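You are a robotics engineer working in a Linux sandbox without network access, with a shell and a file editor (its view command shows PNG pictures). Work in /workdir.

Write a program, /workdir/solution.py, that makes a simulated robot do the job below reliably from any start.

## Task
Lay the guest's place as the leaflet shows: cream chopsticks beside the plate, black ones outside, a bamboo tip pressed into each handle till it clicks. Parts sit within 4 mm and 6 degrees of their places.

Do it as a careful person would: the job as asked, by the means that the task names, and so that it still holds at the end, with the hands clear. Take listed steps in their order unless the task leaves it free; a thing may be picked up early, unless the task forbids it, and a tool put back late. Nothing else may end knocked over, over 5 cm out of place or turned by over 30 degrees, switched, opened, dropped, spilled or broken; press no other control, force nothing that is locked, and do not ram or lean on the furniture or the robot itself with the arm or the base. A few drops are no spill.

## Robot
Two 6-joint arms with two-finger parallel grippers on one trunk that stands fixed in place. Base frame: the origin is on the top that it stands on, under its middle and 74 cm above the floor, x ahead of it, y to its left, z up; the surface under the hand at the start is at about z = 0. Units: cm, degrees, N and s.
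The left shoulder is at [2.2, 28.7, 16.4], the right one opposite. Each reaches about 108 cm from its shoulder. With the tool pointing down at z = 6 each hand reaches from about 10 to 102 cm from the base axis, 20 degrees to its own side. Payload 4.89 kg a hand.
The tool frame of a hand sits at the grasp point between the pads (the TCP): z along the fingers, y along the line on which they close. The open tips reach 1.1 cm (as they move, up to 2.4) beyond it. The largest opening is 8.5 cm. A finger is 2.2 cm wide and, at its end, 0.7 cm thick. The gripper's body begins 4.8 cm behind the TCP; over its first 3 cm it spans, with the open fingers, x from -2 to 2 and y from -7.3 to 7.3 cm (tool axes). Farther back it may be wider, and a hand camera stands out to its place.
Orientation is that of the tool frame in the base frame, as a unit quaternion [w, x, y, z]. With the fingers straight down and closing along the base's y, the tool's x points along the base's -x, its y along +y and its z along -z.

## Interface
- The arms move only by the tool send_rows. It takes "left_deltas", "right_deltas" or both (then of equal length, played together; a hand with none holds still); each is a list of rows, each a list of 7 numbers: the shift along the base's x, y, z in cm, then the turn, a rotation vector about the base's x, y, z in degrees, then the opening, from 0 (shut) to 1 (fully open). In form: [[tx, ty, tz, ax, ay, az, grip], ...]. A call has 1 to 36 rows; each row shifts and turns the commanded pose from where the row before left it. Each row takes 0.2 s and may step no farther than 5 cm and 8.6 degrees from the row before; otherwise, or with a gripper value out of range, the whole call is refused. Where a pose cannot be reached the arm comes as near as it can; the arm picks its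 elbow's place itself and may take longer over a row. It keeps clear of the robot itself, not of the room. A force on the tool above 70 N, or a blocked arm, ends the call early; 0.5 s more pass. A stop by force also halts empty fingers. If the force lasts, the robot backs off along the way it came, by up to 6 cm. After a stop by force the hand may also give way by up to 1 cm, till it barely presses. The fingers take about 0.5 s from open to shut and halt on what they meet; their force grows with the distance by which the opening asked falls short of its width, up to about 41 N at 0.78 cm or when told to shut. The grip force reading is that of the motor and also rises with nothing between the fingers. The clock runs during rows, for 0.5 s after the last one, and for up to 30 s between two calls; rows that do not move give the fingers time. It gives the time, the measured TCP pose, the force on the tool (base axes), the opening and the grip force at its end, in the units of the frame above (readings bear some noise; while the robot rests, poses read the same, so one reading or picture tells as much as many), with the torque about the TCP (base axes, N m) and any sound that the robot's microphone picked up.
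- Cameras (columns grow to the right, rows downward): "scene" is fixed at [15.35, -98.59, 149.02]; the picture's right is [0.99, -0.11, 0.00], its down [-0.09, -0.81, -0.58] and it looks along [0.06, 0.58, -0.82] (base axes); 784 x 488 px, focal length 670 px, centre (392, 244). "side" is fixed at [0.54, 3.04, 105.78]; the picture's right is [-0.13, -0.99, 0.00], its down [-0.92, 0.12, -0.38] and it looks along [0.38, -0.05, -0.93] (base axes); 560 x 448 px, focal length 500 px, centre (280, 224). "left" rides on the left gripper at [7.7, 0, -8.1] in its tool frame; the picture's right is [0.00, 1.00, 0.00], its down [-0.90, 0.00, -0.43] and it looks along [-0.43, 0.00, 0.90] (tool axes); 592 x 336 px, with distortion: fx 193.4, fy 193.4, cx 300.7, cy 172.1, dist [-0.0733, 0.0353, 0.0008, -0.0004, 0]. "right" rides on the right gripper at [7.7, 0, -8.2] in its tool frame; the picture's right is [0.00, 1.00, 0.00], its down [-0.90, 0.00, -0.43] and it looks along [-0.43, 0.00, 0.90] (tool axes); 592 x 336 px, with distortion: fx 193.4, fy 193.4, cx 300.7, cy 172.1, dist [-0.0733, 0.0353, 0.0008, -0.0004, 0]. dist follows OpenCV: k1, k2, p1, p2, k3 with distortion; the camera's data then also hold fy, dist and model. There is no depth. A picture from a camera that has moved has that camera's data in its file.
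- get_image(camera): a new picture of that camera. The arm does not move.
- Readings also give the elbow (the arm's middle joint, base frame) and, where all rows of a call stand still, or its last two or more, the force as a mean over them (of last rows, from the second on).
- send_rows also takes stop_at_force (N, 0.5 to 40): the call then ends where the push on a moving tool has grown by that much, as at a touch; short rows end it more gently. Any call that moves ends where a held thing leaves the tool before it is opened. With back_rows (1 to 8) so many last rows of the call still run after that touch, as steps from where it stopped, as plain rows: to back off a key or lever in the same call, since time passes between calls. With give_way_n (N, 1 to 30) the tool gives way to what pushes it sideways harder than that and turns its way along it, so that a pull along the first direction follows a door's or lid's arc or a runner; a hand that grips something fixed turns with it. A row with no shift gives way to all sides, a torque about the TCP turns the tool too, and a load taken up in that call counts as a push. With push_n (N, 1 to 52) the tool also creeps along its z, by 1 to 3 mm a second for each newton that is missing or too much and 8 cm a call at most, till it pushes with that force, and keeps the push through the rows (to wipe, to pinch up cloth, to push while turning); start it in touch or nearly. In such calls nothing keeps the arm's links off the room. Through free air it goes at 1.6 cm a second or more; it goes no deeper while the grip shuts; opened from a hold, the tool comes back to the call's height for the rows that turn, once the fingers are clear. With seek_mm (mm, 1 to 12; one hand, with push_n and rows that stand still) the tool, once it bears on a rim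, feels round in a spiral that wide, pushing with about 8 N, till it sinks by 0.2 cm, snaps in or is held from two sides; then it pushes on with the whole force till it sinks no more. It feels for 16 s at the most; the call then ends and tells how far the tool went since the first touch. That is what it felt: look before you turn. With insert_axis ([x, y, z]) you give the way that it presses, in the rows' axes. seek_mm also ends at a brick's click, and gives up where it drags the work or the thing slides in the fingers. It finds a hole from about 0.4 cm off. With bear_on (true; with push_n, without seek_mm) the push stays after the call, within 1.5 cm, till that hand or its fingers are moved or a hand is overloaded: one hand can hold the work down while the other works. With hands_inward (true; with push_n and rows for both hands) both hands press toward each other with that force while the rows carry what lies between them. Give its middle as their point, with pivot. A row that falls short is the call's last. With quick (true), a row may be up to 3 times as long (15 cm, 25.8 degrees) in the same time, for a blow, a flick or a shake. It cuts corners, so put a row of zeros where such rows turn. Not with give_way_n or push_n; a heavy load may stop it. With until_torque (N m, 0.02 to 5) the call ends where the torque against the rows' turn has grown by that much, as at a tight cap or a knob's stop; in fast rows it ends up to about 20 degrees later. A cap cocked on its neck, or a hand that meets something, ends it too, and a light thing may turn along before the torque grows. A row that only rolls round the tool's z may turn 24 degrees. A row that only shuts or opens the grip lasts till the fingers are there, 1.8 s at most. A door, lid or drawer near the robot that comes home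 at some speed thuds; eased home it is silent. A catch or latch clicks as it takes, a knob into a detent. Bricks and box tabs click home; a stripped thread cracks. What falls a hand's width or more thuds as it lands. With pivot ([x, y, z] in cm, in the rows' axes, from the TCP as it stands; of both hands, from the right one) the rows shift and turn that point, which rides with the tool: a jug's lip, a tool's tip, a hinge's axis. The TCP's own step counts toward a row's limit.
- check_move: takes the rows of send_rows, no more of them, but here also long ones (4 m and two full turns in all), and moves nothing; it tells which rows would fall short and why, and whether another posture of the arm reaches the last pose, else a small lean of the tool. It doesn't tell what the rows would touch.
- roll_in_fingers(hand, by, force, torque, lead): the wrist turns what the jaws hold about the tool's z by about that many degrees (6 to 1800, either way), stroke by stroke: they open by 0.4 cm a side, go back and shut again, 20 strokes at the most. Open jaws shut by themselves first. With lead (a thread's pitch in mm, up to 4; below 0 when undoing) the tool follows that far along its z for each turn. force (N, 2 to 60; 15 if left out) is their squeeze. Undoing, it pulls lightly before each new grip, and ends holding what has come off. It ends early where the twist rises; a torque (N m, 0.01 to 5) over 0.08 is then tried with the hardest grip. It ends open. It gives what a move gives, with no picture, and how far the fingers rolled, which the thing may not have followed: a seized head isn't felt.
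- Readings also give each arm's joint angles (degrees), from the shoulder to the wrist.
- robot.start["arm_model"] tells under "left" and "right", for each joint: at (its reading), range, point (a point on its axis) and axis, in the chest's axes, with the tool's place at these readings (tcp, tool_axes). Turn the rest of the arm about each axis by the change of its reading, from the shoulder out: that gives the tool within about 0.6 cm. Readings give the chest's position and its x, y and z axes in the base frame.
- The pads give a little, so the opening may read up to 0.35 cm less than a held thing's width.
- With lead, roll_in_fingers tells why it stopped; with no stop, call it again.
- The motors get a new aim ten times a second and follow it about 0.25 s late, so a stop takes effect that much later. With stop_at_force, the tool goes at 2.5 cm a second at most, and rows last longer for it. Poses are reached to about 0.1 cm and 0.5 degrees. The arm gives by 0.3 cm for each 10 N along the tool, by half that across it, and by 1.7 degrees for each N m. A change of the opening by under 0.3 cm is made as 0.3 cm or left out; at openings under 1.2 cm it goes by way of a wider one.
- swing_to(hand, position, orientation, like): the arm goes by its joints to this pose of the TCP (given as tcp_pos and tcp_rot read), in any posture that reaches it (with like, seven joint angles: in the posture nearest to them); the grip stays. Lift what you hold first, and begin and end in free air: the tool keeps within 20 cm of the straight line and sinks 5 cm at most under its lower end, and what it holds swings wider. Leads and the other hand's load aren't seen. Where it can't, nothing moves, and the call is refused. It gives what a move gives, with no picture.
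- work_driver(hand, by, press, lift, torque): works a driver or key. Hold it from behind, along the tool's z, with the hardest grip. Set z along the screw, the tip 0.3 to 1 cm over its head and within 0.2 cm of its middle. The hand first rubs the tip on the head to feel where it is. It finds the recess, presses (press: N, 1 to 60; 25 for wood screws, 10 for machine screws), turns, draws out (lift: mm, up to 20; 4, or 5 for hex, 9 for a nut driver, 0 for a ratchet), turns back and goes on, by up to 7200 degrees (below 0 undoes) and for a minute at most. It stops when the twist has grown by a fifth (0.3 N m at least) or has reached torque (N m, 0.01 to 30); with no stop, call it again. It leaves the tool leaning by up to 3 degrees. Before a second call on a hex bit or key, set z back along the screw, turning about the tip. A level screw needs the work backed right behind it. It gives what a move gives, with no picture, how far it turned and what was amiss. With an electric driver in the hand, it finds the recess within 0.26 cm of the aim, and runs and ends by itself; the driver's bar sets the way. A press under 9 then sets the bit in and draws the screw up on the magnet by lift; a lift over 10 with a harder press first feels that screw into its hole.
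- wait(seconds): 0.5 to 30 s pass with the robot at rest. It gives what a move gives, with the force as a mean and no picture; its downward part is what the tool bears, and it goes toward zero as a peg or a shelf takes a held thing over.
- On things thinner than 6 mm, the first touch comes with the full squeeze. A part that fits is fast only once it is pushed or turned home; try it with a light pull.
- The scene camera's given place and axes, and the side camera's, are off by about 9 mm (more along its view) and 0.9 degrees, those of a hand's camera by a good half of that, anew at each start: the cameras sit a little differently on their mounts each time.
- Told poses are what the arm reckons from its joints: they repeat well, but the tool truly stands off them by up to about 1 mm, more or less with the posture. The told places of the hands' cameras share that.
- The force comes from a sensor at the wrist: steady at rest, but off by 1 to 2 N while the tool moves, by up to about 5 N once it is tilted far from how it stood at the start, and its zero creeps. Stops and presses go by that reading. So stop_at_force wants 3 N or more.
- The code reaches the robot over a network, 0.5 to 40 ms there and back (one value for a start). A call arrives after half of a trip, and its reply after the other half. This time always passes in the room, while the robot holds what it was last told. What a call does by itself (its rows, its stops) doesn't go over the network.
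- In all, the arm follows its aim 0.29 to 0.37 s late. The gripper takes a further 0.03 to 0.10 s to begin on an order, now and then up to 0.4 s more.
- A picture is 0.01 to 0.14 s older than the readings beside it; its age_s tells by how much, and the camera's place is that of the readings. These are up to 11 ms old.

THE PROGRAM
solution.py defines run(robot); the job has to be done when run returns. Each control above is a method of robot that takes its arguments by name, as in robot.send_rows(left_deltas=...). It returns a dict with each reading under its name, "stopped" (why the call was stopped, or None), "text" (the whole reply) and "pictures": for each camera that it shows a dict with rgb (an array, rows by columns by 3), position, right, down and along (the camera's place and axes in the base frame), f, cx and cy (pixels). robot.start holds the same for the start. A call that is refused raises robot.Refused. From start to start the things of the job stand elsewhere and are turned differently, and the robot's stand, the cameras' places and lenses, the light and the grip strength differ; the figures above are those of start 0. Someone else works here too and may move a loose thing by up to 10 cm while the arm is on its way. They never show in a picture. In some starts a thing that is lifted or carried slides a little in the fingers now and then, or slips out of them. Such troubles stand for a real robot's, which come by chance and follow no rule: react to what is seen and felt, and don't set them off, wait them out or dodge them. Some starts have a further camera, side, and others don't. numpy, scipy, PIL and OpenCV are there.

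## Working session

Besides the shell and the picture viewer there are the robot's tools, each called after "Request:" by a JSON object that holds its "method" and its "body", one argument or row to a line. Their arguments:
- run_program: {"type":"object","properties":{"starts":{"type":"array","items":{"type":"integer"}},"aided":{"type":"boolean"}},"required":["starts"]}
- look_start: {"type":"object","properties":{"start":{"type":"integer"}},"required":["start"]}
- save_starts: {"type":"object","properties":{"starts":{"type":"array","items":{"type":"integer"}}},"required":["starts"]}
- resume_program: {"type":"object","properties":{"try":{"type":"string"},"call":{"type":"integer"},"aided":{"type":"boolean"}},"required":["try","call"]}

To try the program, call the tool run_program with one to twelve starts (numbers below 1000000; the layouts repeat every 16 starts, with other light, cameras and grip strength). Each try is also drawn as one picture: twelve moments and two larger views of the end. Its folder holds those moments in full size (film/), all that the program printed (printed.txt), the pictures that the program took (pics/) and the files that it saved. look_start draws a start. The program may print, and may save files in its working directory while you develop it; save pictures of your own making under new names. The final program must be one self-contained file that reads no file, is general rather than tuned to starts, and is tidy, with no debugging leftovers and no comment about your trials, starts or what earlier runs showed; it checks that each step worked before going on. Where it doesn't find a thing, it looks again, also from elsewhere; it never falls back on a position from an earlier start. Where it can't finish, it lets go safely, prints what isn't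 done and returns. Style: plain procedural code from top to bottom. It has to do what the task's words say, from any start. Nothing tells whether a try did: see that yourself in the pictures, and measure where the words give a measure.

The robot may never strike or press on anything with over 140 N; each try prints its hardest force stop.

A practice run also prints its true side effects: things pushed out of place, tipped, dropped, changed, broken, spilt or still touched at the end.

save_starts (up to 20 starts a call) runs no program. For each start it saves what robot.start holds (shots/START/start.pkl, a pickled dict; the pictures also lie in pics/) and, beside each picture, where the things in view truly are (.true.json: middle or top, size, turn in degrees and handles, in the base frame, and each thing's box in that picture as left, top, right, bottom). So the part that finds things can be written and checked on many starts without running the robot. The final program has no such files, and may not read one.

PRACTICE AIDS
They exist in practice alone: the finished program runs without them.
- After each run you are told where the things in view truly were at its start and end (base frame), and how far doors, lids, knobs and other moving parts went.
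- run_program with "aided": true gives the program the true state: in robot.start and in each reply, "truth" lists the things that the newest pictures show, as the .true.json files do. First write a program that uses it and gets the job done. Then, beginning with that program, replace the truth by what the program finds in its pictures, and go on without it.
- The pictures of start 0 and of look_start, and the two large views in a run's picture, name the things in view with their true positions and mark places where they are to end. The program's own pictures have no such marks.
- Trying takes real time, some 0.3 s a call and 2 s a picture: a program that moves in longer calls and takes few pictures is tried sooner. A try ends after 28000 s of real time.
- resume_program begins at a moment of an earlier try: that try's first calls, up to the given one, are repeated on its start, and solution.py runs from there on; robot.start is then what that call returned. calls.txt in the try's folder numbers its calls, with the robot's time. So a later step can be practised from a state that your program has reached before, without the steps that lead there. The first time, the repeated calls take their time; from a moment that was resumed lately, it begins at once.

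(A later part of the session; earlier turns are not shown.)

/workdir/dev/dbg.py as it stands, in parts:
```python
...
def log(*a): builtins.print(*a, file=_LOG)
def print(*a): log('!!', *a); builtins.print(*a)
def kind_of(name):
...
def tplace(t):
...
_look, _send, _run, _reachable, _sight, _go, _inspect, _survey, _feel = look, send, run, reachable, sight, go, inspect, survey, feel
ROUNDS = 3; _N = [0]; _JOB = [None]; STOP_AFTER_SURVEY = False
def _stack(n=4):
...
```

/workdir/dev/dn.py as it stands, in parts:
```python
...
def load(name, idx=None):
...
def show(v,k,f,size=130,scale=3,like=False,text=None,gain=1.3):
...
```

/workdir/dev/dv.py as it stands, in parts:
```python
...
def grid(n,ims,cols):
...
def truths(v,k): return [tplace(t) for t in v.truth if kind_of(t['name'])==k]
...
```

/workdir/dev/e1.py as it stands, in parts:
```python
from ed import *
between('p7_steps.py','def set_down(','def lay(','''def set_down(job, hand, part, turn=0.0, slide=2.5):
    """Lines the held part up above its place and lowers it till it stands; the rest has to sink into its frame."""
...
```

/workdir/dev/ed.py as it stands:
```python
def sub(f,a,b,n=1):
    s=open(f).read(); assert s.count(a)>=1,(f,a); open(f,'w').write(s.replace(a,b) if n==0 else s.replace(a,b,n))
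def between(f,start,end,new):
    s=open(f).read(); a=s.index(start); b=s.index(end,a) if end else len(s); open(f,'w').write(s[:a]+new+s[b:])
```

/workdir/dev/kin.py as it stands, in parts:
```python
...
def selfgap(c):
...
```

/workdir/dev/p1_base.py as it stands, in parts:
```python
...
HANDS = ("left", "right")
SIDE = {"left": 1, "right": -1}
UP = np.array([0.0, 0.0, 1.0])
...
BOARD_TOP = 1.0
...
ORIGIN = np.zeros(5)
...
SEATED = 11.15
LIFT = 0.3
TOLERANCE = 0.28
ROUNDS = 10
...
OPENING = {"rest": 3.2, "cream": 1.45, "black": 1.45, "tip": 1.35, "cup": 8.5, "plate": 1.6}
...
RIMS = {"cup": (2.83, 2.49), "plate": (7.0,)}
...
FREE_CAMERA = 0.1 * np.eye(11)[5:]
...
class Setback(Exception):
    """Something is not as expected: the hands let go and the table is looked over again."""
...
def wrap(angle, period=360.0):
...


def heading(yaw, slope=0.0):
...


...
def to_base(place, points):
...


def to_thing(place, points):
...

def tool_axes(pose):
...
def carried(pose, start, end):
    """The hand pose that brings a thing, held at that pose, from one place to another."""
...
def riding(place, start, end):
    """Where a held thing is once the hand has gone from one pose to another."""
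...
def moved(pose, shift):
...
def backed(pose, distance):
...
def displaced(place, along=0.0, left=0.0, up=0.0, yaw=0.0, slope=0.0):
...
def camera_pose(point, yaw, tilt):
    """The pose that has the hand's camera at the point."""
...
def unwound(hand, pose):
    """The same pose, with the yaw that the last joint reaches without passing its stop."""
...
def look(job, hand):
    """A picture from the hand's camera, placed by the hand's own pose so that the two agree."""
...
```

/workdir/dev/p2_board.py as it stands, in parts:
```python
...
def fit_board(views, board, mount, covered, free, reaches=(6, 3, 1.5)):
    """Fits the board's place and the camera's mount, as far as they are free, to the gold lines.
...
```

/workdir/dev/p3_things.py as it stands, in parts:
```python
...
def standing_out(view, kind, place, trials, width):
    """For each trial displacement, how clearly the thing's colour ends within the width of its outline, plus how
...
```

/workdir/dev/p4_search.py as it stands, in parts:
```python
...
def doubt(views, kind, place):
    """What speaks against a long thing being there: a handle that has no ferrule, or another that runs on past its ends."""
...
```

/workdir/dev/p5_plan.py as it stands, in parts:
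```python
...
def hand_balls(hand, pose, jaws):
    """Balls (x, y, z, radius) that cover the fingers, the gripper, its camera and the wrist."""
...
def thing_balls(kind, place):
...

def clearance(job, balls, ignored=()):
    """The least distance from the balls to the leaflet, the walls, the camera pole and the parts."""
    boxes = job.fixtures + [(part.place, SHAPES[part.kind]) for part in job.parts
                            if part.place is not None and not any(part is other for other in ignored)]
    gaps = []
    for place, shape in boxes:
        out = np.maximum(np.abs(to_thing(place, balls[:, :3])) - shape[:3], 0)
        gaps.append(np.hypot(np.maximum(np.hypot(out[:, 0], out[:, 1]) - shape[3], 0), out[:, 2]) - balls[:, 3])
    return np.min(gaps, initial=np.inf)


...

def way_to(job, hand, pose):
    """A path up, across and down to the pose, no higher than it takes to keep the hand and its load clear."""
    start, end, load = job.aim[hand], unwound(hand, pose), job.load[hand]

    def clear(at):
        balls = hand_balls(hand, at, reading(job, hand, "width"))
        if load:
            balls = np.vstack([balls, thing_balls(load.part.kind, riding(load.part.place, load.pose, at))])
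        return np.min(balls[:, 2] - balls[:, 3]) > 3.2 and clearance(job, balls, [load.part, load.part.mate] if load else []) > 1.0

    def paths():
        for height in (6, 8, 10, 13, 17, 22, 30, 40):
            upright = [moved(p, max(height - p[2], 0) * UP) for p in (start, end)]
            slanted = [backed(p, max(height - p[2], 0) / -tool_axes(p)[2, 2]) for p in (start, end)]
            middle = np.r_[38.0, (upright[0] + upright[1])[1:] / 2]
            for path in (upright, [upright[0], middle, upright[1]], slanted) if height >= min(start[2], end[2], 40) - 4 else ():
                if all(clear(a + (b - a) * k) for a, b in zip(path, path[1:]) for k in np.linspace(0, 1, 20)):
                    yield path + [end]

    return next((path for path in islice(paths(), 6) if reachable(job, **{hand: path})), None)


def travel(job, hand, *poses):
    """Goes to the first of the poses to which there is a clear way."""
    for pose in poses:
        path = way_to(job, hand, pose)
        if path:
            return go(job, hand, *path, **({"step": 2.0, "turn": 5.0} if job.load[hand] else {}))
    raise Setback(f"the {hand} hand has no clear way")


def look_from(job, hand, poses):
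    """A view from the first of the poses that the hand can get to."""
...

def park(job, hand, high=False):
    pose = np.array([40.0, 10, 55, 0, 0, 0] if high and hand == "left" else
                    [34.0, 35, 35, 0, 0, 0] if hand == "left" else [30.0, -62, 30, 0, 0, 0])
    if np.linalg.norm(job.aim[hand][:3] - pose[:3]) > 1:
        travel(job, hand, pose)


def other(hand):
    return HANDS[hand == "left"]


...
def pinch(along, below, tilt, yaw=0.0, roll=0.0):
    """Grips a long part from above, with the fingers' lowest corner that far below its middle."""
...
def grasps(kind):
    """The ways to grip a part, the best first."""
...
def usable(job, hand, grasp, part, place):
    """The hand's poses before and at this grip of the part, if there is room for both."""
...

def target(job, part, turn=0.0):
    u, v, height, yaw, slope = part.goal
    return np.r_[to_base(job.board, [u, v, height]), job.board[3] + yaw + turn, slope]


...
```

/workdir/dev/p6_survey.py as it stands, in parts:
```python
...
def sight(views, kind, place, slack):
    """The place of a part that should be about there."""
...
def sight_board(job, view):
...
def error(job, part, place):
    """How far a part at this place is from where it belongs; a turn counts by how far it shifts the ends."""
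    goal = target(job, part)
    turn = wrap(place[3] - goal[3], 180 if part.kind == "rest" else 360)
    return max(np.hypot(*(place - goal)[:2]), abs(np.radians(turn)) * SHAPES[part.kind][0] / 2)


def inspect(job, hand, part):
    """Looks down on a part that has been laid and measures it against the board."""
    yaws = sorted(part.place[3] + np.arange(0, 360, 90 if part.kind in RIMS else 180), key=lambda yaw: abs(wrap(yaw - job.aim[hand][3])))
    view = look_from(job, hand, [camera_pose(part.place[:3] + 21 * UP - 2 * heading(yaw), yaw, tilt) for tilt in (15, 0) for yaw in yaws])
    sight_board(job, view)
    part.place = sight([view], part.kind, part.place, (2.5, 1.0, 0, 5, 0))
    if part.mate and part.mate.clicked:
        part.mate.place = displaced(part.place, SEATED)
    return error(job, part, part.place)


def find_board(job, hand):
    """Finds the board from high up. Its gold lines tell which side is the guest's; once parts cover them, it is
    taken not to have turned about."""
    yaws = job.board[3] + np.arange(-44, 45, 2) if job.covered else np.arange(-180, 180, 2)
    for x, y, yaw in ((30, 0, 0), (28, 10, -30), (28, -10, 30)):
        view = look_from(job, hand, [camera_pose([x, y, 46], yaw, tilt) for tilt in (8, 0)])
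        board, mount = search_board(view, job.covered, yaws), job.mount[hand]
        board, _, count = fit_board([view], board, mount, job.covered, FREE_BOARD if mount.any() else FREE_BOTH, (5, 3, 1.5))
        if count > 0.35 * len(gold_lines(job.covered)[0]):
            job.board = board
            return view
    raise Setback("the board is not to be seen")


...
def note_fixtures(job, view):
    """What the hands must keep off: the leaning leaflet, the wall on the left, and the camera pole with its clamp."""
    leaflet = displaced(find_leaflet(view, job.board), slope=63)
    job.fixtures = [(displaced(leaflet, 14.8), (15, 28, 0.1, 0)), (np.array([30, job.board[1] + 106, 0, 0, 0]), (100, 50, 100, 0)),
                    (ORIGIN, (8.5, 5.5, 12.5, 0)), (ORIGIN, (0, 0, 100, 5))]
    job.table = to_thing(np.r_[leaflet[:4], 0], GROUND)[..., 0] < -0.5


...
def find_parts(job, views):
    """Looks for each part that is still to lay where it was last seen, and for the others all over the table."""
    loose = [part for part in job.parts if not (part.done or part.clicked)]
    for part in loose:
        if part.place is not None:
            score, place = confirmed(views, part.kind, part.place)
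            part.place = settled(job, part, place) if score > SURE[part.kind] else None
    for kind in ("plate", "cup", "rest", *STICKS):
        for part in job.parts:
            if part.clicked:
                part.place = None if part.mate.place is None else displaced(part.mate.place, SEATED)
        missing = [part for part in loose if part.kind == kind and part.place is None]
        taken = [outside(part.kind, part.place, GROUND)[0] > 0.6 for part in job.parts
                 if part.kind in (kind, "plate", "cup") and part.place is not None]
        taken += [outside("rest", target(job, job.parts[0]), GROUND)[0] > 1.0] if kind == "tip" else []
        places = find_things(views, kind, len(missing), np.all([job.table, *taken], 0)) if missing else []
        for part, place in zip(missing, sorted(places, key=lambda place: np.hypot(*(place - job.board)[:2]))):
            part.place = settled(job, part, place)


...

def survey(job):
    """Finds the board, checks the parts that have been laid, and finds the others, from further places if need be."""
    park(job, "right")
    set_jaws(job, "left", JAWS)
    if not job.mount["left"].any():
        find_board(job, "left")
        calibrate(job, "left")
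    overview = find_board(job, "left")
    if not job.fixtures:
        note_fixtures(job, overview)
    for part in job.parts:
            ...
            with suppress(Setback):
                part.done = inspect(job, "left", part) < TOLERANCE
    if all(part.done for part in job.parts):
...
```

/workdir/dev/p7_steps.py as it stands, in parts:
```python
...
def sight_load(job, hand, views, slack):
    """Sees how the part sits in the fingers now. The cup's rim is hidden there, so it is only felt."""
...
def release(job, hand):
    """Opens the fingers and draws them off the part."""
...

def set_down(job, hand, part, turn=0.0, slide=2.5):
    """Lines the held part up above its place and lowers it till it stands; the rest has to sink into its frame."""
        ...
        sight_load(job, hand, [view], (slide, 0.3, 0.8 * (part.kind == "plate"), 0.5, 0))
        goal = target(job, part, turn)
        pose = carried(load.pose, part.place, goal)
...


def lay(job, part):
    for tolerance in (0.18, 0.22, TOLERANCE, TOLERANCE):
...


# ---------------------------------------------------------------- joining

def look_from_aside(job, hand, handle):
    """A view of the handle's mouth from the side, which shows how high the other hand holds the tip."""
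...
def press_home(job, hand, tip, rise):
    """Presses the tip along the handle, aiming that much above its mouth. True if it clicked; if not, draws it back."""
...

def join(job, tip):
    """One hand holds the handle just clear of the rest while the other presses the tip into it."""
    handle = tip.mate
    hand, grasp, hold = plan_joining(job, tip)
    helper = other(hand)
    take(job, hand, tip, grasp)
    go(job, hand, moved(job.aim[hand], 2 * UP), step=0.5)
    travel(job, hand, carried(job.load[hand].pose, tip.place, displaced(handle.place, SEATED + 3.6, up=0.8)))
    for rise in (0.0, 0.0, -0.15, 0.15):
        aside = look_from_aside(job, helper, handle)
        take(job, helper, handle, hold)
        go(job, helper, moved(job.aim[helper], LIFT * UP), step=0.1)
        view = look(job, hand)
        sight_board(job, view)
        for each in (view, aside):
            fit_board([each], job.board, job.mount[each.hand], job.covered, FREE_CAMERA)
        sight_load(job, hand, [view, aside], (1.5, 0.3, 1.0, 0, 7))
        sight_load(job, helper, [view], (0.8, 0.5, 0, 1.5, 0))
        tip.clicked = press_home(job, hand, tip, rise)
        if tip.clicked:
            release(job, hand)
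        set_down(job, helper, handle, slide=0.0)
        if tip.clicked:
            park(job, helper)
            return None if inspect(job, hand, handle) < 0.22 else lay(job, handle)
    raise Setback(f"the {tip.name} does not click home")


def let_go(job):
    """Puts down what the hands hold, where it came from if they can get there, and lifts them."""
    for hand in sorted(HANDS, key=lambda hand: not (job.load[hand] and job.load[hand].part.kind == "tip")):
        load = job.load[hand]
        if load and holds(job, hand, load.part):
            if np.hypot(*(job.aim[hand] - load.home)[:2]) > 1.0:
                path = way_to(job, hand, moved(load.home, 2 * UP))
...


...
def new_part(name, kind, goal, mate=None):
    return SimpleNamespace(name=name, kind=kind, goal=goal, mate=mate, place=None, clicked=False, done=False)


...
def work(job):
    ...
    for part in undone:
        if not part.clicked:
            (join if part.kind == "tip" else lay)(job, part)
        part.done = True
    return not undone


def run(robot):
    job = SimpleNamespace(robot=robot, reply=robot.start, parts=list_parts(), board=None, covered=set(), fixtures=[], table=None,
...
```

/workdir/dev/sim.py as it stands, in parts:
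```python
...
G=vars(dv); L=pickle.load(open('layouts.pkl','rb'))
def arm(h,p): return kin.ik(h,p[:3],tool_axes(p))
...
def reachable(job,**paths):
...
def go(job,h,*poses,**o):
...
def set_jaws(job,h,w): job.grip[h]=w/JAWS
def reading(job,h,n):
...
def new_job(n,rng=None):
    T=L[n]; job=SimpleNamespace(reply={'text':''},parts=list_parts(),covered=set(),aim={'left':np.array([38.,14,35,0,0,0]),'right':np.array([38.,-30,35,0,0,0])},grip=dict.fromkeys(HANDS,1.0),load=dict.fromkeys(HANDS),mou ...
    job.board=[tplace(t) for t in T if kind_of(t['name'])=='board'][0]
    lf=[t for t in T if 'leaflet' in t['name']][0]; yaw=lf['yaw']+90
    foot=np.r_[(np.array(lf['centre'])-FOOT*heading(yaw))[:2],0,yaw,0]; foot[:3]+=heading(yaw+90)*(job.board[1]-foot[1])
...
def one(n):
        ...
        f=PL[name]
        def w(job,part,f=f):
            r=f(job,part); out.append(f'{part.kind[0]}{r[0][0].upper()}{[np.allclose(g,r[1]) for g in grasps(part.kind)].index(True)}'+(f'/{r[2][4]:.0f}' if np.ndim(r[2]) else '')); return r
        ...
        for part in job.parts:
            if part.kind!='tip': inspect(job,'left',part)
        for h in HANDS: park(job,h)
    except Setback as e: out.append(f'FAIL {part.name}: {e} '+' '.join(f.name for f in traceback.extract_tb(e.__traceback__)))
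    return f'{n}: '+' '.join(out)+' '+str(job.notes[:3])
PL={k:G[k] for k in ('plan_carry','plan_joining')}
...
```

```bash
cd /workdir/dev; python3 - <<'E'
from ed import *
sub('sim.py',"T=L[n]; job","""T=L[n if n<16 else (1,7,14,2,6,10)[n%6]]; job""")
sub('sim.py',"    lf=[t for","""    if n>=16:
        rng=np.random.default_rng(n); job.board[0]=rng.uniform(29.5,33); job.board[1]+=rng.uniform(-1,1); job.board[3]=(n*37)%360-180
    lf=[t for""")
sub('sim.py',"return f'{n}: '","return f'{n} h{wrap(job.board[3]+90):.0f}: '")
E
time python3 sim.py 1 7 14 $(seq 16 51) | cut -c1-200
```

```text
1 h77: rR0 cR0 cR0 bR0 bR0 tL0/-8 tL0/-8 tL2/-8 FAIL tip 4: the hands cannot bring the tip 4 to its handle one join w plan_joining []
7 h-101: rR0 cR0 cR0 bR0 bR0 tR0/-8 tR0/-8 tR0/-8 tR0/-8 cL0 pL16 []
14 h176: rR0 cR0 cR0 bR0 bR0 tR2/-8 FAIL tip 1: the right hand has no clear way one join travel []
16 h142: rR0 cR0 cR0 bR0 bR0 tL0/-8 tL0/-8 tL2/-8 tR0/22 cL0 pL16 []
17 h179: rR0 cR0 cR0 bR0 bR0 tR0/-8 FAIL tip 1: the right hand has no clear way one join travel []
18 h-144: rR0 cR0 cR0 bR0 bR0 tR0/-8 tR0/-8 tR2/-8 FAIL tip 4: the hands cannot bring the tip 4 to its handle one join w plan_joining []
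19 h-107: rR0 cR0 cR0 bR0 bR0 tR0/-8 tR0/-8 tR0/-8 tR3/-8 cL0 pL16 []
20 h-70: rR0 cR0 cR0 bR0 bR0 tR0/-8 tR0/-8 tR0/-8 tR0/-8 cL0 pL17 []
21 h-33: rR0 cR0 cR0 bR0 bR0 tR0/-8 tR0/-8 tR0/-8 tR0/-8 cL0 pL16 []
22 h4: rR0 cR0 cR0 bR0 bR0 tR0/-8 tR0/-8 tR0/-8 tR0/-8 cL0 pL16 []
23 h41: rR0 cR0 cR0 bR0 bR0 tL0/-8 tL3/-8 tL2/-8 tR0/-25 cL0 pL18 []
24 h78: rR0 cR0 cR0 bR0 bR0 tL0/-8 tL0/-8 tL2/-8 FAIL tip 4: the hands cannot bring the tip 4 to its handle one join w plan_joining []
25 h115: rR0 cR0 cR0 bR0 bR0 tL0/-8 tL0/-8 tL0/-8 tL0/-8 cL0 pL18 []
26 h152: rR0 cR0 cR0 bR0 bR0 tL0/-8 tL3/-8 tL2/-8 tR0/-8 FAIL tip 4: the left hand has no clear way one join take travel []
27 h-171: rR0 cR0 cR0 bR0 bR0 tR1/-8 tR1/-8 FAIL tip 2: the right hand has no clear way one join travel []
28 h-134: rR0 cR0 cR0 bR0 bR0 tR0/-8 tR0/-8 tR0/-8 FAIL tip 4: the hands cannot bring the tip 4 to its handle one join w plan_joining []
29 h-97: rR0 cR0 cR0 bR0 bR0 tR0/-8 tR0/-8 tR0/-8 tR0/-8 cL0 pL16 FAIL plate: the left hand has no clear way one lay inspect look_from travel ['go? left release [ 31.  -7.   7. -37.   0.  52.]']
30 h-60: rR0 cR0 cR0 bR0 bR0 tR0/-8 tR0/-8 tR0/-8 FAIL tip 4: the hands cannot bring the tip 4 to its handle one join w plan_joining []
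31 h-23: rR0 cR0 cR0 bR0 bR0 tR0/-8 tR0/-8 tR0/-8 tR0/-8 cL0 pL18 []
32 h14: rR0 cR0 cR0 bR0 bR0 tR0/-8 tR0/-8 tR0/-8 tR0/-8 cL0 pL17 FAIL plate: the left hand has no clear way one lay travel []
33 h51: rR0 cR0 cR0 bR0 bR0 tL0/-8 tL0/-8 tL0/-8 tL0/-8 cL0 pL16 []
34 h88: rR0 cR0 cR0 bR0 bR0 tL0/-8 tL0/-8 tL2/-8 FAIL tip 4: the hands cannot bring the tip 4 to its handle one join w plan_joining []
35 h125: rR0 cR0 cR0 bR0 bR0 tL0/-8 tL3/-8 tL2/-8 FAIL tip 4: the hands cannot bring the tip 4 to its handle one join w plan_joining []
36 h162: rR0 cR0 cR0 bR0 bR0 tL0/-8 tL0/-8 tL2/-8 tR0/-8 FAIL tip 4: the left hand has no clear way one join take travel []
37 h-161: rR0 cR0 cR0 bR0 bR0 tR2/-8 tR3/-8 FAIL tip 2: the right hand has no clear way one join travel []
38 h-124: rR0 cR0 cR0 bR0 bR0 tR0/-8 tR0/-8 tR0/-8 FAIL tip 4: the hands cannot bring the tip 4 to its handle one join w plan_joining []
39 h-87: rR0 cR0 cR0 bR0 bR0 tR0/-8 tR0/-8 tR0/-8 tR0/-8 cL0 pL16 []
40 h-50: rR0 cR0 cR0 bR0 bR0 tR0/-8 tR0/-8 tR0/-8 tR0/-8 cL0 pL16 []
41 h-13: rR0 cR0 cR0 bR0 bR0 tR0/-8 tR0/-8 tR0/-8 tR0/-8 cL0 pL18 []
42 h24: rR0 cR0 cR0 bR0 bR0 tR0/-8 tR0/-8 tR0/-8 tR0/-8 cL0 pL17 []
43 h61: rR0 cR0 cR0 bR0 bR0 tL0/-8 tL0/-8 tL0/-8 tL0/-8 cL0 pL19 []
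44 h98: rR0 cR0 cR0 bR0 bR0 tL0/-8 tL3/-8 tL2/-8 FAIL tip 4: the hands cannot bring the tip 4 to its handle one join w plan_joining []
45 h135: rR0 cR0 cR0 bR0 bR0 tL1/-8 tL1/-8 tL3/-8 tL0/-8 cL0 pL16 FAIL plate: the left hand has no clear way one lay inspect look_from travel ['go? left release [ 28. -11.   7.  -5.   0.  52.]']
46 h172: rR0 cR0 cR0 bR0 bR0 tR0/-8 FAIL tip 1: the right hand has no clear way one join travel []
47 h-151: rR0 cR0 cR0 bR0 bR0 tR0/-8 tR0/-8 tR0/-8 FAIL tip 3: the right hand has no clear way one join travel []
48 h-114: rR0 cR0 cR0 bR0 bR0 tR0/-8 tR0/-8 tR0/-8 FAIL tip 4: the hands cannot bring the tip 4 to its handle one join w plan_joining []
49 h-77: rR0 cR0 cR0 bR0 bR0 tR0/-8 tR0/-8 tR0/-8 tR0/-8 cL0 pL16 []
50 h-40: rR0 cR0 cR0 bR0 bR0 tR0/-8 tR0/-8 tR0/-8 tR0/-8 cL0 pL16 []
51 h-3: rR0 cR0 cR0 bR0 bR0 tR0/-8 tR0/-8 tR0/-8 tR0/-8 cL0 pL16 []
real	2m8.793s
user	4m12.316s
sys	0m0.156s
```

```bash
cd /workdir/dev; cat > t15.py <<'E'
from sim import *
import sim
_way=G['way_to']
def way(job,hand,pose):
    r=_way(job,hand,pose)
    if r is None and sys._getframe(2).f_code.co_name!='look_from':
        s,e=job.aim[hand],unwound(hand,pose); print('  no way',hand,s,'->',e,'other',job.aim[other(hand)])
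        o=arm(other(hand),job.aim[other(hand)])
        for h in (8,17,30):
            a,b=[moved(p,max(h-p[2],0)*UP) for p in (s,e)]; out=[]
            for k in np.linspace(0,1,7):
                p=a+(b-a)*k; r2=arm(hand,p); ld=job.load[hand]
                out.append('%.1f'%clearance(job,hand_balls(hand,p,1),[ld.part,ld.part.mate] if ld else [])+('/IK' if r2 is None else '/%.0f%s/%.0f%s'%(kin.selfgap(r2[1])[0],''.join(kin.selfgap(r2[1])[1:]),kin.gap(r2[1],o[1])[0],''.join(kin.gap(r2[1],o[1])[1:]))))
            print('    ',h,*out)
    return r
G['way_to']=way
for n in map(int,sys.argv[1:]): print(one(n)[:150])
E
python3 t15.py 14 27 47 26 32
```

```text
  no way right [ 48.24 -25.5    5.53  -6.42  18.98 -19.07] -> [ 17.48   2.92   5.49 169.72  14.91 -18.6 ] other [34. 35. 35. -0.  0.  0.]
     8 5.0/8w3fa/42shsh 8.9/8w3fa/37w3fi 13.9/7camfa/31w3fi 11.2/6camfa/27w2sh 6.1/6camfa/24w2sh 3.0/8w3fa/20fish 0.4/8w3fa/14fish
     17 12.0/8w3fa/42shsh 15.2/8w3fa/36w3fi 18.7/7camfa/29w3fi 11.2/6camfa/28w2fi 6.1/6camfa/26grsh 3.0/8w3fa/21fish 0.4/8w3fa/15fish
     30 18.4/8w3fa/42shsh 23.7/8w3fa/38w3fi 19.5/7camfa/31w2fi 11.2/6camfa/28w3w2 6.1/6camfa/28w2w2 3.0/8w3fa/26tipsh 0.4/8w3fa/20fiua
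14 h176: rR0 cR0 cR0 bR0 bR0 tR2/-8 FAIL tip 1: the right hand has no clear way one join travel []
  no way right [ 46.73 -20.81   5.53   5.42  18.98  19.07] -> [ 17.76  13.76   5.49 195.28  14.91  18.6 ] other [34. 35. 35. -0.  0.  0.]
     8 4.8/8w3fa/41shsh 9.1/8w3fa/42shsh 13.6/8w3fa/33w3fi 14.4/8w3fa/22w3fi 7.9/8w3fa/14w3fi 3.4/8w3fa/7w3sh 2.0/8w3fa/1grsh
     17 12.2/8w3fa/41shsh 14.2/8w3fa/42shsh 17.7/8w3fa/32w2fi 18.6/8w3fa/20w3fi 13.4/8w3fa/12w3fi 6.6/8w3fa/11fish 2.0/8w3fa/2fish
     30 18.1/8w3fa/41shsh 20.2/8w3fa/39fifi 23.6/8w3fa/33grfi 21.4/8w3fa/22w2fi 13.4/8w3fa/13w3w2 6.6/8w3fa/8w3w2 2.0/8w3fa/9fiua
27 h-171: rR0 cR0 cR0 bR0 bR0 tR1/-8 tR1/-8 FAIL tip 2: the right hand has no clear way one join travel []
  no way right [ 48.24 -36.     5.61   0.    20.    -0.  ] -> [ 15.59   1.31   5.57 209.    15.9   -0.  ] other [34. 35. 35. -0.  0.  0.]
     8 4.9/8w3fa/41shsh 9.9/8w3fa/41shsh 16.6/8camfa/41w3fi 15.4/7camfa/34w2sh 8.2/8w3fa/28w2sh 2.2/8w3fa/21fish -0.5/8w3fa/14fish
     17 12.8/8w3fa/41shsh 15.7/8w3fa/41shsh 20.6/8camfa/41w3fi 16.3/7camfa/34w2fi 9.2/8w3fa/30grsh 4.3/8w3fa/21fish -0.5/8w3fa/15fish
     30 20.5/8w3fa/41shsh 23.9/8w3fa/41shsh 25.9/8camfa/42shsh 16.3/7camfa/35w3w2 9.2/8w3fa/31w2w2 4.3/8w3fa/26fiua -0.5/8w3fa/18fiua
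47 h-151: rR0 cR0 cR0 bR0 bR0 tR0/-8 tR0/-8 tR0/-8 FAIL tip 3: the right hand has no clear way one join travel []
  no way left [ 38.17  23.68   9.32 152.   -10.     0.  ] -> [  42.55    6.63    8.34 -208.    -12.1     0.  ] other [ 25.46  15.71   5.57 152.    15.9    0.  ]
     8 3.7/8w3fa/4ficam 5.3/8w3fa/2w2w2 7.4/8w3fa/-4camcam 6.2/8w3fa/-2w2w2 4.6/8w3fa/2ficam 3.9/8w3fa/6ficam 3.7/8w3fa/4w2w1
     17 9.8/8w3fa/6ficam 10.5/8w3fa/4ficam 11.8/8w3fa/3w2w3 12.9/8w3fa/3w2w3 12.5/8w3fa/4ficam 12.3/8w3fa/7ficam 12.3/8w3fa/8fiw1
     30 12.8/8w3fa/11shw3 17.0/8w3fa/9camw1 17.7/8w3fa/6camw1 16.2/8w3fa/8fiw1 16.6/8w3fa/8fiw1 19.8/8w3fa/9tipw1 18.8/8w3fa/8fiw1
26 h152: rR0 cR0 cR0 bR0 bR0 tL0/-8 tL3/-8 tL2/-8 tR0/-8 FAIL tip 4: the left hand has no clear way one join take travel []
  no way left [  40.22   26.59    5.42 -198.      0.    -52.  ] -> [  20.17   -1.59    5.92 -206.      0.    -52.  ] other [ 30. -62.  30.   0.   0.   0.]
     8 6.2/5grfa/31elel 2.1/5grfa/26w3ua 1.6/6grfa/20w3ua 3.3/6grfa/15w3ua 4.8/6grfa/10w3ua 4.0/7w3fa/6w3ua 4.6/7w3fa/3w3ua
     17 11.8/5grfa/29w3ua 9.8/5grfa/23w3ua 9.7/6grfa/18w3ua 7.9/6grfa/12w3ua 5.2/6grfa/7w3ua 4.0/7w3fa/2w3ua 4.6/7w3fa/-2w3ua
     30 19.0/5grfa/25w3el 15.0/5grfa/19w3el 11.2/6grfa/13w3el 7.9/6grfa/8w3el 5.2/6grfa/3w3el 4.0/7w3fa/-3w3ua 4.6/7w3fa/-8w3ua
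32 h14: rR0 cR0 cR0 bR0 bR0 tR0/-8 tR0/-8 tR0/-8 tR0/-8 cL0 pL17 FAIL plate: the left hand has no clear way one lay travel []
```

```bash
cd /workdir/dev; cat > e2.py <<'E'
from ed import *
sub('p6_survey.py','(ORIGIN, (0, 0, 100, 5))','(ORIGIN, (0, 0, 100, 3))')
sub('p1_base.py','LIFT = 0.3\n','JOINING_HEIGHT = 2.15\n')
sub('p1_base.py','UP = np','HOME = {"left": np.array([34.0, 35, 35, 0, 0, 0]), "right": np.array([30.0, -62, 30, 0, 0, 0])}\nUP = np')
between('p5_plan.py','def way_to(','def travel(','''def way_to(job, hand, pose):
    """A path up, across and down to the pose, no higher than it takes to keep the hand and its load clear."""
    start, end, load = job.aim[hand], unwound(hand, pose), job.load[hand]

    def clear(at):
        balls = hand_balls(hand, at, reading(job, hand, "width"))
        if load:
            balls = np.vstack([balls, part_balls(load.part, riding(load.part.place, load.pose, at))])
        return np.min(balls[:, 2] - balls[:, 3]) > 3.2 and clearance(job, balls, whole(load.part) if load else []) > 0.8

    def paths(detours):
        for height in (6, 8, 10, 13, 17, 22, 30, 40):
            upright = [moved(p, max(height - p[2], 0) * UP) for p in (start, end)]
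            slanted = [backed(p, max(height - p[2], 0) / -tool_axes(p)[2, 2]) for p in (start, end)]
            middle = np.r_[38.0, (upright[0] + upright[1])[1:] / 2]
            aside = [moved(p, np.r_[38, 30 * SIDE[hand], p[2]] - p[:3]) for p in upright]
            for path in ([upright[0], *aside, upright[1]],) if detours else (upright, [upright[0], middle, upright[1]], slanted):
                if height >= min(start[2], end[2], 40) - 4 and all(
                        clear(a + (b - a) * k) for a, b in zip(path, path[1:]) for k in np.linspace(0, 1, 20)):
                    yield path + [end]

    return next((path for detours in (False, True) for path in islice(paths(detours), 6) if reachable(job, **{hand: path})), None)


''')
sub('p5_plan.py','def clearance(','''def whole(part):
    """The part, with the tip that sits in it."""
    return [part, part.mate] if part.mate and part.mate.clicked else [part]


def part_balls(part, place):
    return np.vstack([thing_balls(each.kind, displaced(place, along)) for each, along in zip(whole(part), (0, SEATED))])


def clearance(''')
between('p5_plan.py','def park(','def other(','''def park(job, hand, high=False):
    pose = np.array([40.0, 10, 55, 0, 0, 0]) if high and hand == "left" else HOME[hand]
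    if np.linalg.norm(job.aim[hand][:3] - pose[:3]) > 1:
        travel(job, hand, pose)


''')
between('p5_plan.py','def target(',None,'''def target(job, goal, turn=0.0):
    u, v, height, yaw, slope = goal
    return np.r_[to_base(job.board, [u, v, height]), job.board[3] + yaw + turn, slope]


def plan_carry(job, part, goal):
    """Picks the hand, the grasp and, for a part that looks the same turned, its turn on the board.

    After setbacks with the part, it goes on to the next best ways.
    """
    turns = {"rest": (0, 180), "cup": range(0, 360, 45), "plate": range(0, 360, 20)}.get(part.kind, (0,))
    for hand in HANDS if part.kind in RIMS else HANDS[::-1]:
        park(job, other(hand), high=part.place[1] > 25)
        set_jaws(job, hand, OPENING[part.kind])
        options = []
        for rank, grasp in enumerate(grasps(part.kind)):
            take = usable(job, hand, grasp, part, part.place)
            for turn in turns if take else ():
                leave = usable(job, hand, grasp, part, target(job, goal, turn))
                if leave:
                    swing = abs(unwound(hand, take[1])[3] - unwound(hand, leave[1])[3])
                    stray = sum(np.hypot(*(backed(p[1], 24)[:2] - job.board[:2])) for p in (take, leave))
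                    path = [backed(take[1], 10), take[1], moved(take[1], 2 * UP), moved(leave[1], 10 * UP), leave[1], backed(leave[1], 10)]
                    options.append((swing / 60 + (stray / 8 if part.kind == "plate" else rank), grasp, turn, path))
        options.sort(key=lambda option: option[0])
        best = list(islice((option for option in options[:40] if reachable(job, **{hand: option[3]})), 1 + part.setbacks // 2))
        if best:
            return hand, *best[-1][1:3]
    raise Setback(f"no hand can take the {part.name}")


def joining_place(job, spot):
    """Where a handle that lies at this spot is held for the joining."""
    place = target(job, spot)
    return moved(place, (BOARD_TOP + JOINING_HEIGHT - displaced(place, SEATED)[2]) * UP)


def joining_spots(job, tip):
    """The handle's own place, unless that has led to setbacks; then spots on the board's free half, turned to suit the arms."""
    spare = [(u, v, 0.45, yaw - job.board[3], 0) for yaw in (-90, -45, 0) for u, v in ((-7, 0), (-7, 5), (-7, -5))]
    return [tip.mate.goal] * (tip.setbacks < 2) + [spot for spot in spare if clearance(job, np.vstack(
        [thing_balls("cream", displaced(target(job, spot), along)) for along in (0, SEATED)]), [tip.mate]) > 2]


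def plan_joining(job, tip):
    """Picks the spot for the joining, the hand that brings the tip, its grasp, and the other hand's hold on the handle."""
    holds = [pinch(-2.5, 0.45, -8), pinch(-2.5, 0.55, -20), pinch(-2.5, 0.55, 22, 180), pinch(-4.5, 0.55, -25)]
    for spot in joining_spots(job, tip):
        place = joining_place(job, spot)
        for hand in HANDS if 35 < wrap(place[3]) < 170 else HANDS[::-1]:
            park(job, other(hand))
            set_jaws(job, hand, OPENING["tip"])
            set_jaws(job, other(hand), OPENING[tip.mate.kind])
            for grasp in grasps("tip"):
                take, wait, leave = (usable(job, hand, grasp, tip, at) for at in
                                     (tip.place, displaced(place, SEATED + 3.6), displaced(place, SEATED)))
                if not (take and wait and leave and reachable(job, **{hand: [moved(take[0], 8 * UP), take[1]]})):
                    continue
                for hold in holds:
                    keep = usable(job, other(hand), hold, tip.mate, target(job, spot))
                    if keep and reachable(job, **{hand: [moved(wait[1], 8 * UP), wait[1], leave[1]],
                                                  other(hand): [moved(keep[1], 8 * UP), keep[1], moved(keep[1], 2 * UP)]}):
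                        return spot, hand, grasp, hold
    raise Setback(f"the hands cannot bring the {tip.name} to its handle")
''')
sub('p6_survey.py','target(job, part)','target(job, part.goal)',0)
sub('p6_survey.py','target(job, job.parts[0])','target(job, job.parts[0].goal)',0)
sub('p7_steps.py','def set_down(job, hand, part, turn=0.0, slide=2.5):','def set_down(job, hand, part, spot, turn=0.0, slide=2.5):')
sub('p7_steps.py','goal = target(job, part, turn)','goal = target(job, spot, turn)')
between('p7_steps.py','def lay(','# ---------------------------------------------------------------- joining','''def carry(job, part, spot):
    """Brings the part to a spot on the board. Gives the hand that did it."""
    hand, grasp, turn = plan_carry(job, part, spot)
    take(job, hand, part, grasp)
    go(job, hand, moved(job.aim[hand], 2 * UP), step=0.5)
    above = unwound(hand, moved(carried(job.load[hand].pose, part.place, target(job, spot, turn)), 2 * UP))
    if np.hypot(*(above - job.aim[hand])[:2]) > 1.5 or abs(above[3] - job.aim[hand][3]) > 10:
        travel(job, hand, above)
    set_down(job, hand, part, spot, turn)
    return hand


def lay(job, part):
    for tolerance in (0.2, 0.24, TOLERANCE, TOLERANCE):
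        if inspect(job, carry(job, part, part.goal), part, tolerance):
            return
    raise Setback(f"the {part.name} does not stay in its place")


''')
between('p7_steps.py','def join(','def let_go(','''def join(job, tip):
    """One hand holds the handle just clear of where it lies while the other presses the tip into it."""
    handle = tip.mate
    spot, hand, grasp, hold = plan_joining(job, tip)
    helper = other(hand)
    if spot is not handle.goal:
        carry(job, handle, spot)
        park(job, helper)
        set_jaws(job, hand, OPENING["tip"])
        set_jaws(job, helper, OPENING[handle.kind])
    take(job, hand, tip, grasp)
    go(job, hand, moved(job.aim[hand], 2 * UP), step=0.5)
    travel(job, hand, carried(job.load[hand].pose, tip.place, displaced(joining_place(job, spot), SEATED + 3.6, up=0.5)))
    for rise in (0.0, 0.0, -0.15, 0.15):
        aside = look_from_aside(job, helper, handle)
        take(job, helper, handle, hold)
        go(job, helper, moved(job.aim[helper], (joining_place(job, spot) - target(job, spot))[:3]), step=0.15)
        view = look(job, hand)
        sight_board(job, view)
        for each in (view, aside):
            fit_board([each], job.board, job.mount[each.hand], job.covered, FREE_CAMERA)
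        sight_load(job, hand, [view, aside], (1.5, 0.3, 1.0, 0, 7))
        sight_load(job, helper, [view], (0.8, 0.5, 0, 1.5, 0))
        tip.clicked = press_home(job, hand, tip, rise)
        if tip.clicked:
            release(job, hand)
        set_down(job, helper, handle, spot, slide=0.0)
        if tip.clicked:
            park(job, helper)
            return None if inspect(job, hand, handle, 0.24) else lay(job, handle)
    raise Setback(f"the {tip.name} does not click home")


''')
sub('p7_steps.py','clicked=False, done=False','clicked=False, done=False, setbacks=0')
sub('p7_steps.py','''        if not part.clicked:
            (join if part.kind == "tip" else lay)(job, part)
''','''        try:
            if not part.clicked:
                (join if part.kind == "tip" else lay)(job, part)
        except Setback:
            part.setbacks += 1
            raise
''')
between('p6_survey.py','def inspect(','def find_board(','''def inspect(job, hand, part, tolerance):
    """Looks down on a part that has been laid. True if it is in its place; a second view settles any doubt."""
    yaws = sorted(part.place[3] + np.arange(0, 360, 90 if part.kind in RIMS else 180), key=lambda yaw: abs(wrap(yaw - job.aim[hand][3])))
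    views = []
    for behind, height in ((2, 21), (7, 17)):
        views.append(look_from(job, hand, [camera_pose(part.place[:3] + height * UP - behind * heading(yaw), yaw, tilt)
                                           for tilt in (15, 0) for yaw in yaws]))
        sight_board(job, views[-1])
        fit_board(views[:-1], job.board, job.mount[hand], job.covered, FREE_CAMERA) if len(views) > 1 else None
        part.place = sight(views, part.kind, part.place, (2.5, 1.0, 0, 5, 0))
        for tip in whole(part)[1:]:
            tip.place = displaced(part.place, SEATED)
        if error(job, part, part.place) < tolerance:
            return True
    return False


''')
sub('p6_survey.py','inspect(job, "left", part) < TOLERANCE','inspect(job, "left", part, TOLERANCE)')
sub('sim.py','inspect(job,\'left\',part)','inspect(job,\'left\',part,1)')
between('sim.py','        def w(job,part','        G[name]','''        def w(job,part,*a,f=f):
            R=r=f(job,part,*a); s=''
            if part.kind=='tip': s='' if r[0] is part.mate.goal else '*%.0f'%(r[0][3]+job.board[3]); r=r[1:]
            out.append(f'{part.kind[0]}{r[0][0].upper()}{[np.allclose(g,r[1]) for g in grasps(part.kind)].index(True)}'+(f'/{r[2][4]:.0f}' if np.ndim(r[2]) else '')+s); return R
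''')
E
python3 e2.py;  time python3 sim.py $(seq 0 51) | cut -c1-200 | sed 's/rR0 cR0 cR0 bR0 bR0/./'
```

```text
0 h4: . tR0/-8 tR0/-8 tR0/-8 tR0/-8 cL0 pL16 []
1 h77: . tL0/-8 tL0/-8 tL2/-8 tL2/-8 cL0 pL17 []
2 h0: . tR0/-8 tR0/-8 tR0/-8 tR0/-8 cL0 pL18 []
3 h-1: . tR0/-8 tR0/-8 tR0/-8 tR0/-8 cL0 pL16 []
4 h-2: . tR0/-8 tR0/-8 tR0/-8 tR0/-8 cL0 pL18 []
5 h-1: . tR0/-8 tR0/-8 tR0/-8 tR0/-8 cL0 pL18 []
6 h-4: . tR0/-8 tR0/-8 tR0/-8 tR0/-8 cL0 pL18 []
7 h-101: . tR0/-8 tR0/-8 tR0/-8 tR2/-8 cL0 pL16 []
8 h2: . tR0/-8 tR0/-8 tR0/-8 tR0/-8 cL0 pL16 []
9 h0: . tR0/-8 tR0/-8 tR0/-8 tR0/-8 cL10 pL16 []
10 h-5: . tR0/-8 tR0/-8 tR0/-8 tR0/-8 cL0 pL18 []
11 h1: . tR0/-8 tR0/-8 tR0/-8 tR0/-8 cL0 pL16 []
12 h0: . tR0/-8 tR0/-8 tR0/-8 tR0/-8 cL8 pL18 []
13 h0: . tR0/-8 tR0/-8 tR0/-8 tR0/-8 cL0 pL19 []
14 h176: . tR2/-8 tR1/-8 tR1/-8 tR3/-8 cL0 pL17 []
15 h2: . tR0/-8 tR0/-8 tR0/-8 tR0/-8 cL0 pL18 []
16 h142: . tL0/-8 tL0/-8 tL2/-8 tL5/-8 cL0 pL17 []
17 h179: . tR0/-8 tR2/-8 tR1/-8 tR1/-8 cL0 pL18 []
18 h-144: . tR0/-8 tR0/-8 tR2/-8 tR5/-8 cL0 pL17 []
19 h-107: . tR0/-8 tR0/-8 tR0/-8 tR2/-8 cL0 pL16 []
20 h-70: . tR0/-8 tR0/-8 tR0/-8 tR0/-8 cL0 pL17 []
21 h-33: . tR0/-8 tR0/-8 tR0/-8 tR0/-8 cL0 pL16 []
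22 h4: . tR0/-8 tR0/-8 tR0/-8 tR0/-8 cL0 pL16 []
23 h41: . tL0/-8 tL2/-8 tL2/-8 tL5/-8 cL0 pL18 []
24 h78: . tL0/-8 tL0/-8 tL2/-8 tL2/-8 cL0 pL18 []
25 h115: . tL1/-8 tL0/-8 tL0/-8 tL0/-8 cL0 pL18 []
26 h152: . tL0/-8 tL2/-8 tL2/-8 tL5/-8 cL0 pL16 []
27 h-171: . tR1/-8 tR3/-8 tR5/-8 tL2/-8 cL0 pL16 []
28 h-134: . tR0/-8 tR0/-8 tR0/-8 tR2/-8 cL0 pL17 []
29 h-97: . tR0/-8 tR0/-8 tR2/-8 tR2/-8 cL0 pL16 []
30 h-60: . tR0/-8 tR0/-8 tR0/-8 tR0/-8*-90 bR0 bR0 cL0 pL16 []
31 h-23: . tR0/-8 tR0/-8 tR0/-8 tR0/-8 cL0 pL18 []
32 h14: . tR0/-8 tR0/-8 tR0/-8 tR0/-8 cL0 pL16 []
33 h51: . tL0/-8 tL0/-8 tL0/-8 tL0/-8 cL0 pL16 []
34 h88: . tL0/-8 tL0/-8 tL2/-8 tL2/-8 cL0 pL16 []
35 h125: . tL0/-8 tL2/-8 tL2/-8 tL5/-8 cL0 pL18 []
36 h162: . tL0/-8 tL0/-8 tL2/-8 tL2/-8 cL0 pL16 []
37 h-161: . tR2/-8 tR2/-8 tR3/-8 tR5/-8 cL0 pL16 []
38 h-124: . tR0/-8 tR0/-8 tR2/-8 tR5/-8 cL0 pL16 []
39 h-87: . tR0/-8 tR0/-8 tR0/-8 tR0/-8 cL0 pL16 []
40 h-50: . tR0/-8 tR0/-8 tR0/-8 tR0/-8 cL0 pL16 []
41 h-13: . tR0/-8 tR0/-8 tR0/-8 tR0/-8 cL0 pL18 []
42 h24: . tR0/-8 tR0/-8 tR0/-8 tR0/-8 cL0 pL17 []
43 h61: . tL0/-8 tL0/-8 tL0/-8 tL0/-8 cL0 pL19 []
44 h98: . tL0/-8 tL2/-8 tL2/-8 tL5/-8 cL0 pL17 []
45 h135: . tL3/-8 tL3/-8 tL3/-8 tL3/-8 cL0 pL17 []
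46 h172: . tR1/-8 tR1/-8 tR0/-8 tR0/-8 cL0 pL16 []
47 h-151: . tR0/-8 tR0/-8 tR2/-8 tR2/-8 cL0 pL18 []
48 h-114: . tR0/-8 tR0/-8 tR0/-8 tR2/-8 cL0 pL17 []
49 h-77: . tR0/-8 tR0/-8 tR0/-8 tR0/-8 cL0 pL16 []
50 h-40: . tR0/-8 tR0/-8 tR0/-8 tR0/-8 cL0 pL16 []
51 h-3: . tR0/-8 tR0/-8 tR0/-8 tR0/-8 cL0 pL16 []
real	3m33.525s
user	7m3.819s
sys	0m0.211s
```

```bash
cd /workdir/dev; python3 - <<'E'
from ed import *
sub('p6_survey.py','''        fit_board(views[:-1], job.board, job.mount[hand], job.covered, FREE_CAMERA) if len(views) > 1 else None
''','''        for view in views[:-1]:
            fit_board([view], job.board, job.mount[hand], job.covered, FREE_CAMERA)
''')
between('dbg.py','def inspect(','def survey(','''def inspect(job, hand, part, tolerance):
    e = _inspect(job, hand, part, tolerance); truth = job.robot.last['get_image'].get('truth') or []
    b = [tplace(t) for t in truth if kind_of(t['name']) == 'board']
    log('     inspect', part.name, e, to_thing(job.board, part.place[:3])[:2] - part.goal[:2], 'board err', (job.board - b[0])[[0, 1]] if b else None)
    return e
''')
sub('dbg.py','ROUNDS = 3','ROUNDS = 5')
E
cat > t16.py <<'E'
from dn import *
v=load('021_start1',[37])[0]; T=truths(v,'rest')[0]; T=np.r_[T[:3],v.load[v.hand][2][3:]]
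tr=np.zeros((21,5)); tr[:,0]=np.linspace(-2.5,2.5,21)
for w in (0.2,0.12,0.06): print(standing_out(v,'rest',T,tr,w))
grid('a',[show(v,'rest',T,(260,260),3,gain=1),show(v,'rest',T,(260,260),3,like=True)],2)
E
python3 t16.py
```

```text
[0.76 0.77 1.04 0.79 0.73 0.64 0.66 0.73 0.91 0.91 1.12 0.74 0.62 0.52 0.6  0.66 0.68 0.6  0.67 0.82 0.45]
[0.65 0.55 0.84 0.54 0.58 0.6  0.57 0.55 0.81 0.72 1.07 0.58 0.56 0.4  0.5  0.45 0.5  0.47 0.47 0.71 0.4 ]
[0.46 0.45 0.51 0.38 0.41 0.45 0.44 0.38 0.57 0.5  0.82 0.43 0.43 0.32 0.39 0.33 0.32 0.29 0.32 0.51 0.32]
```

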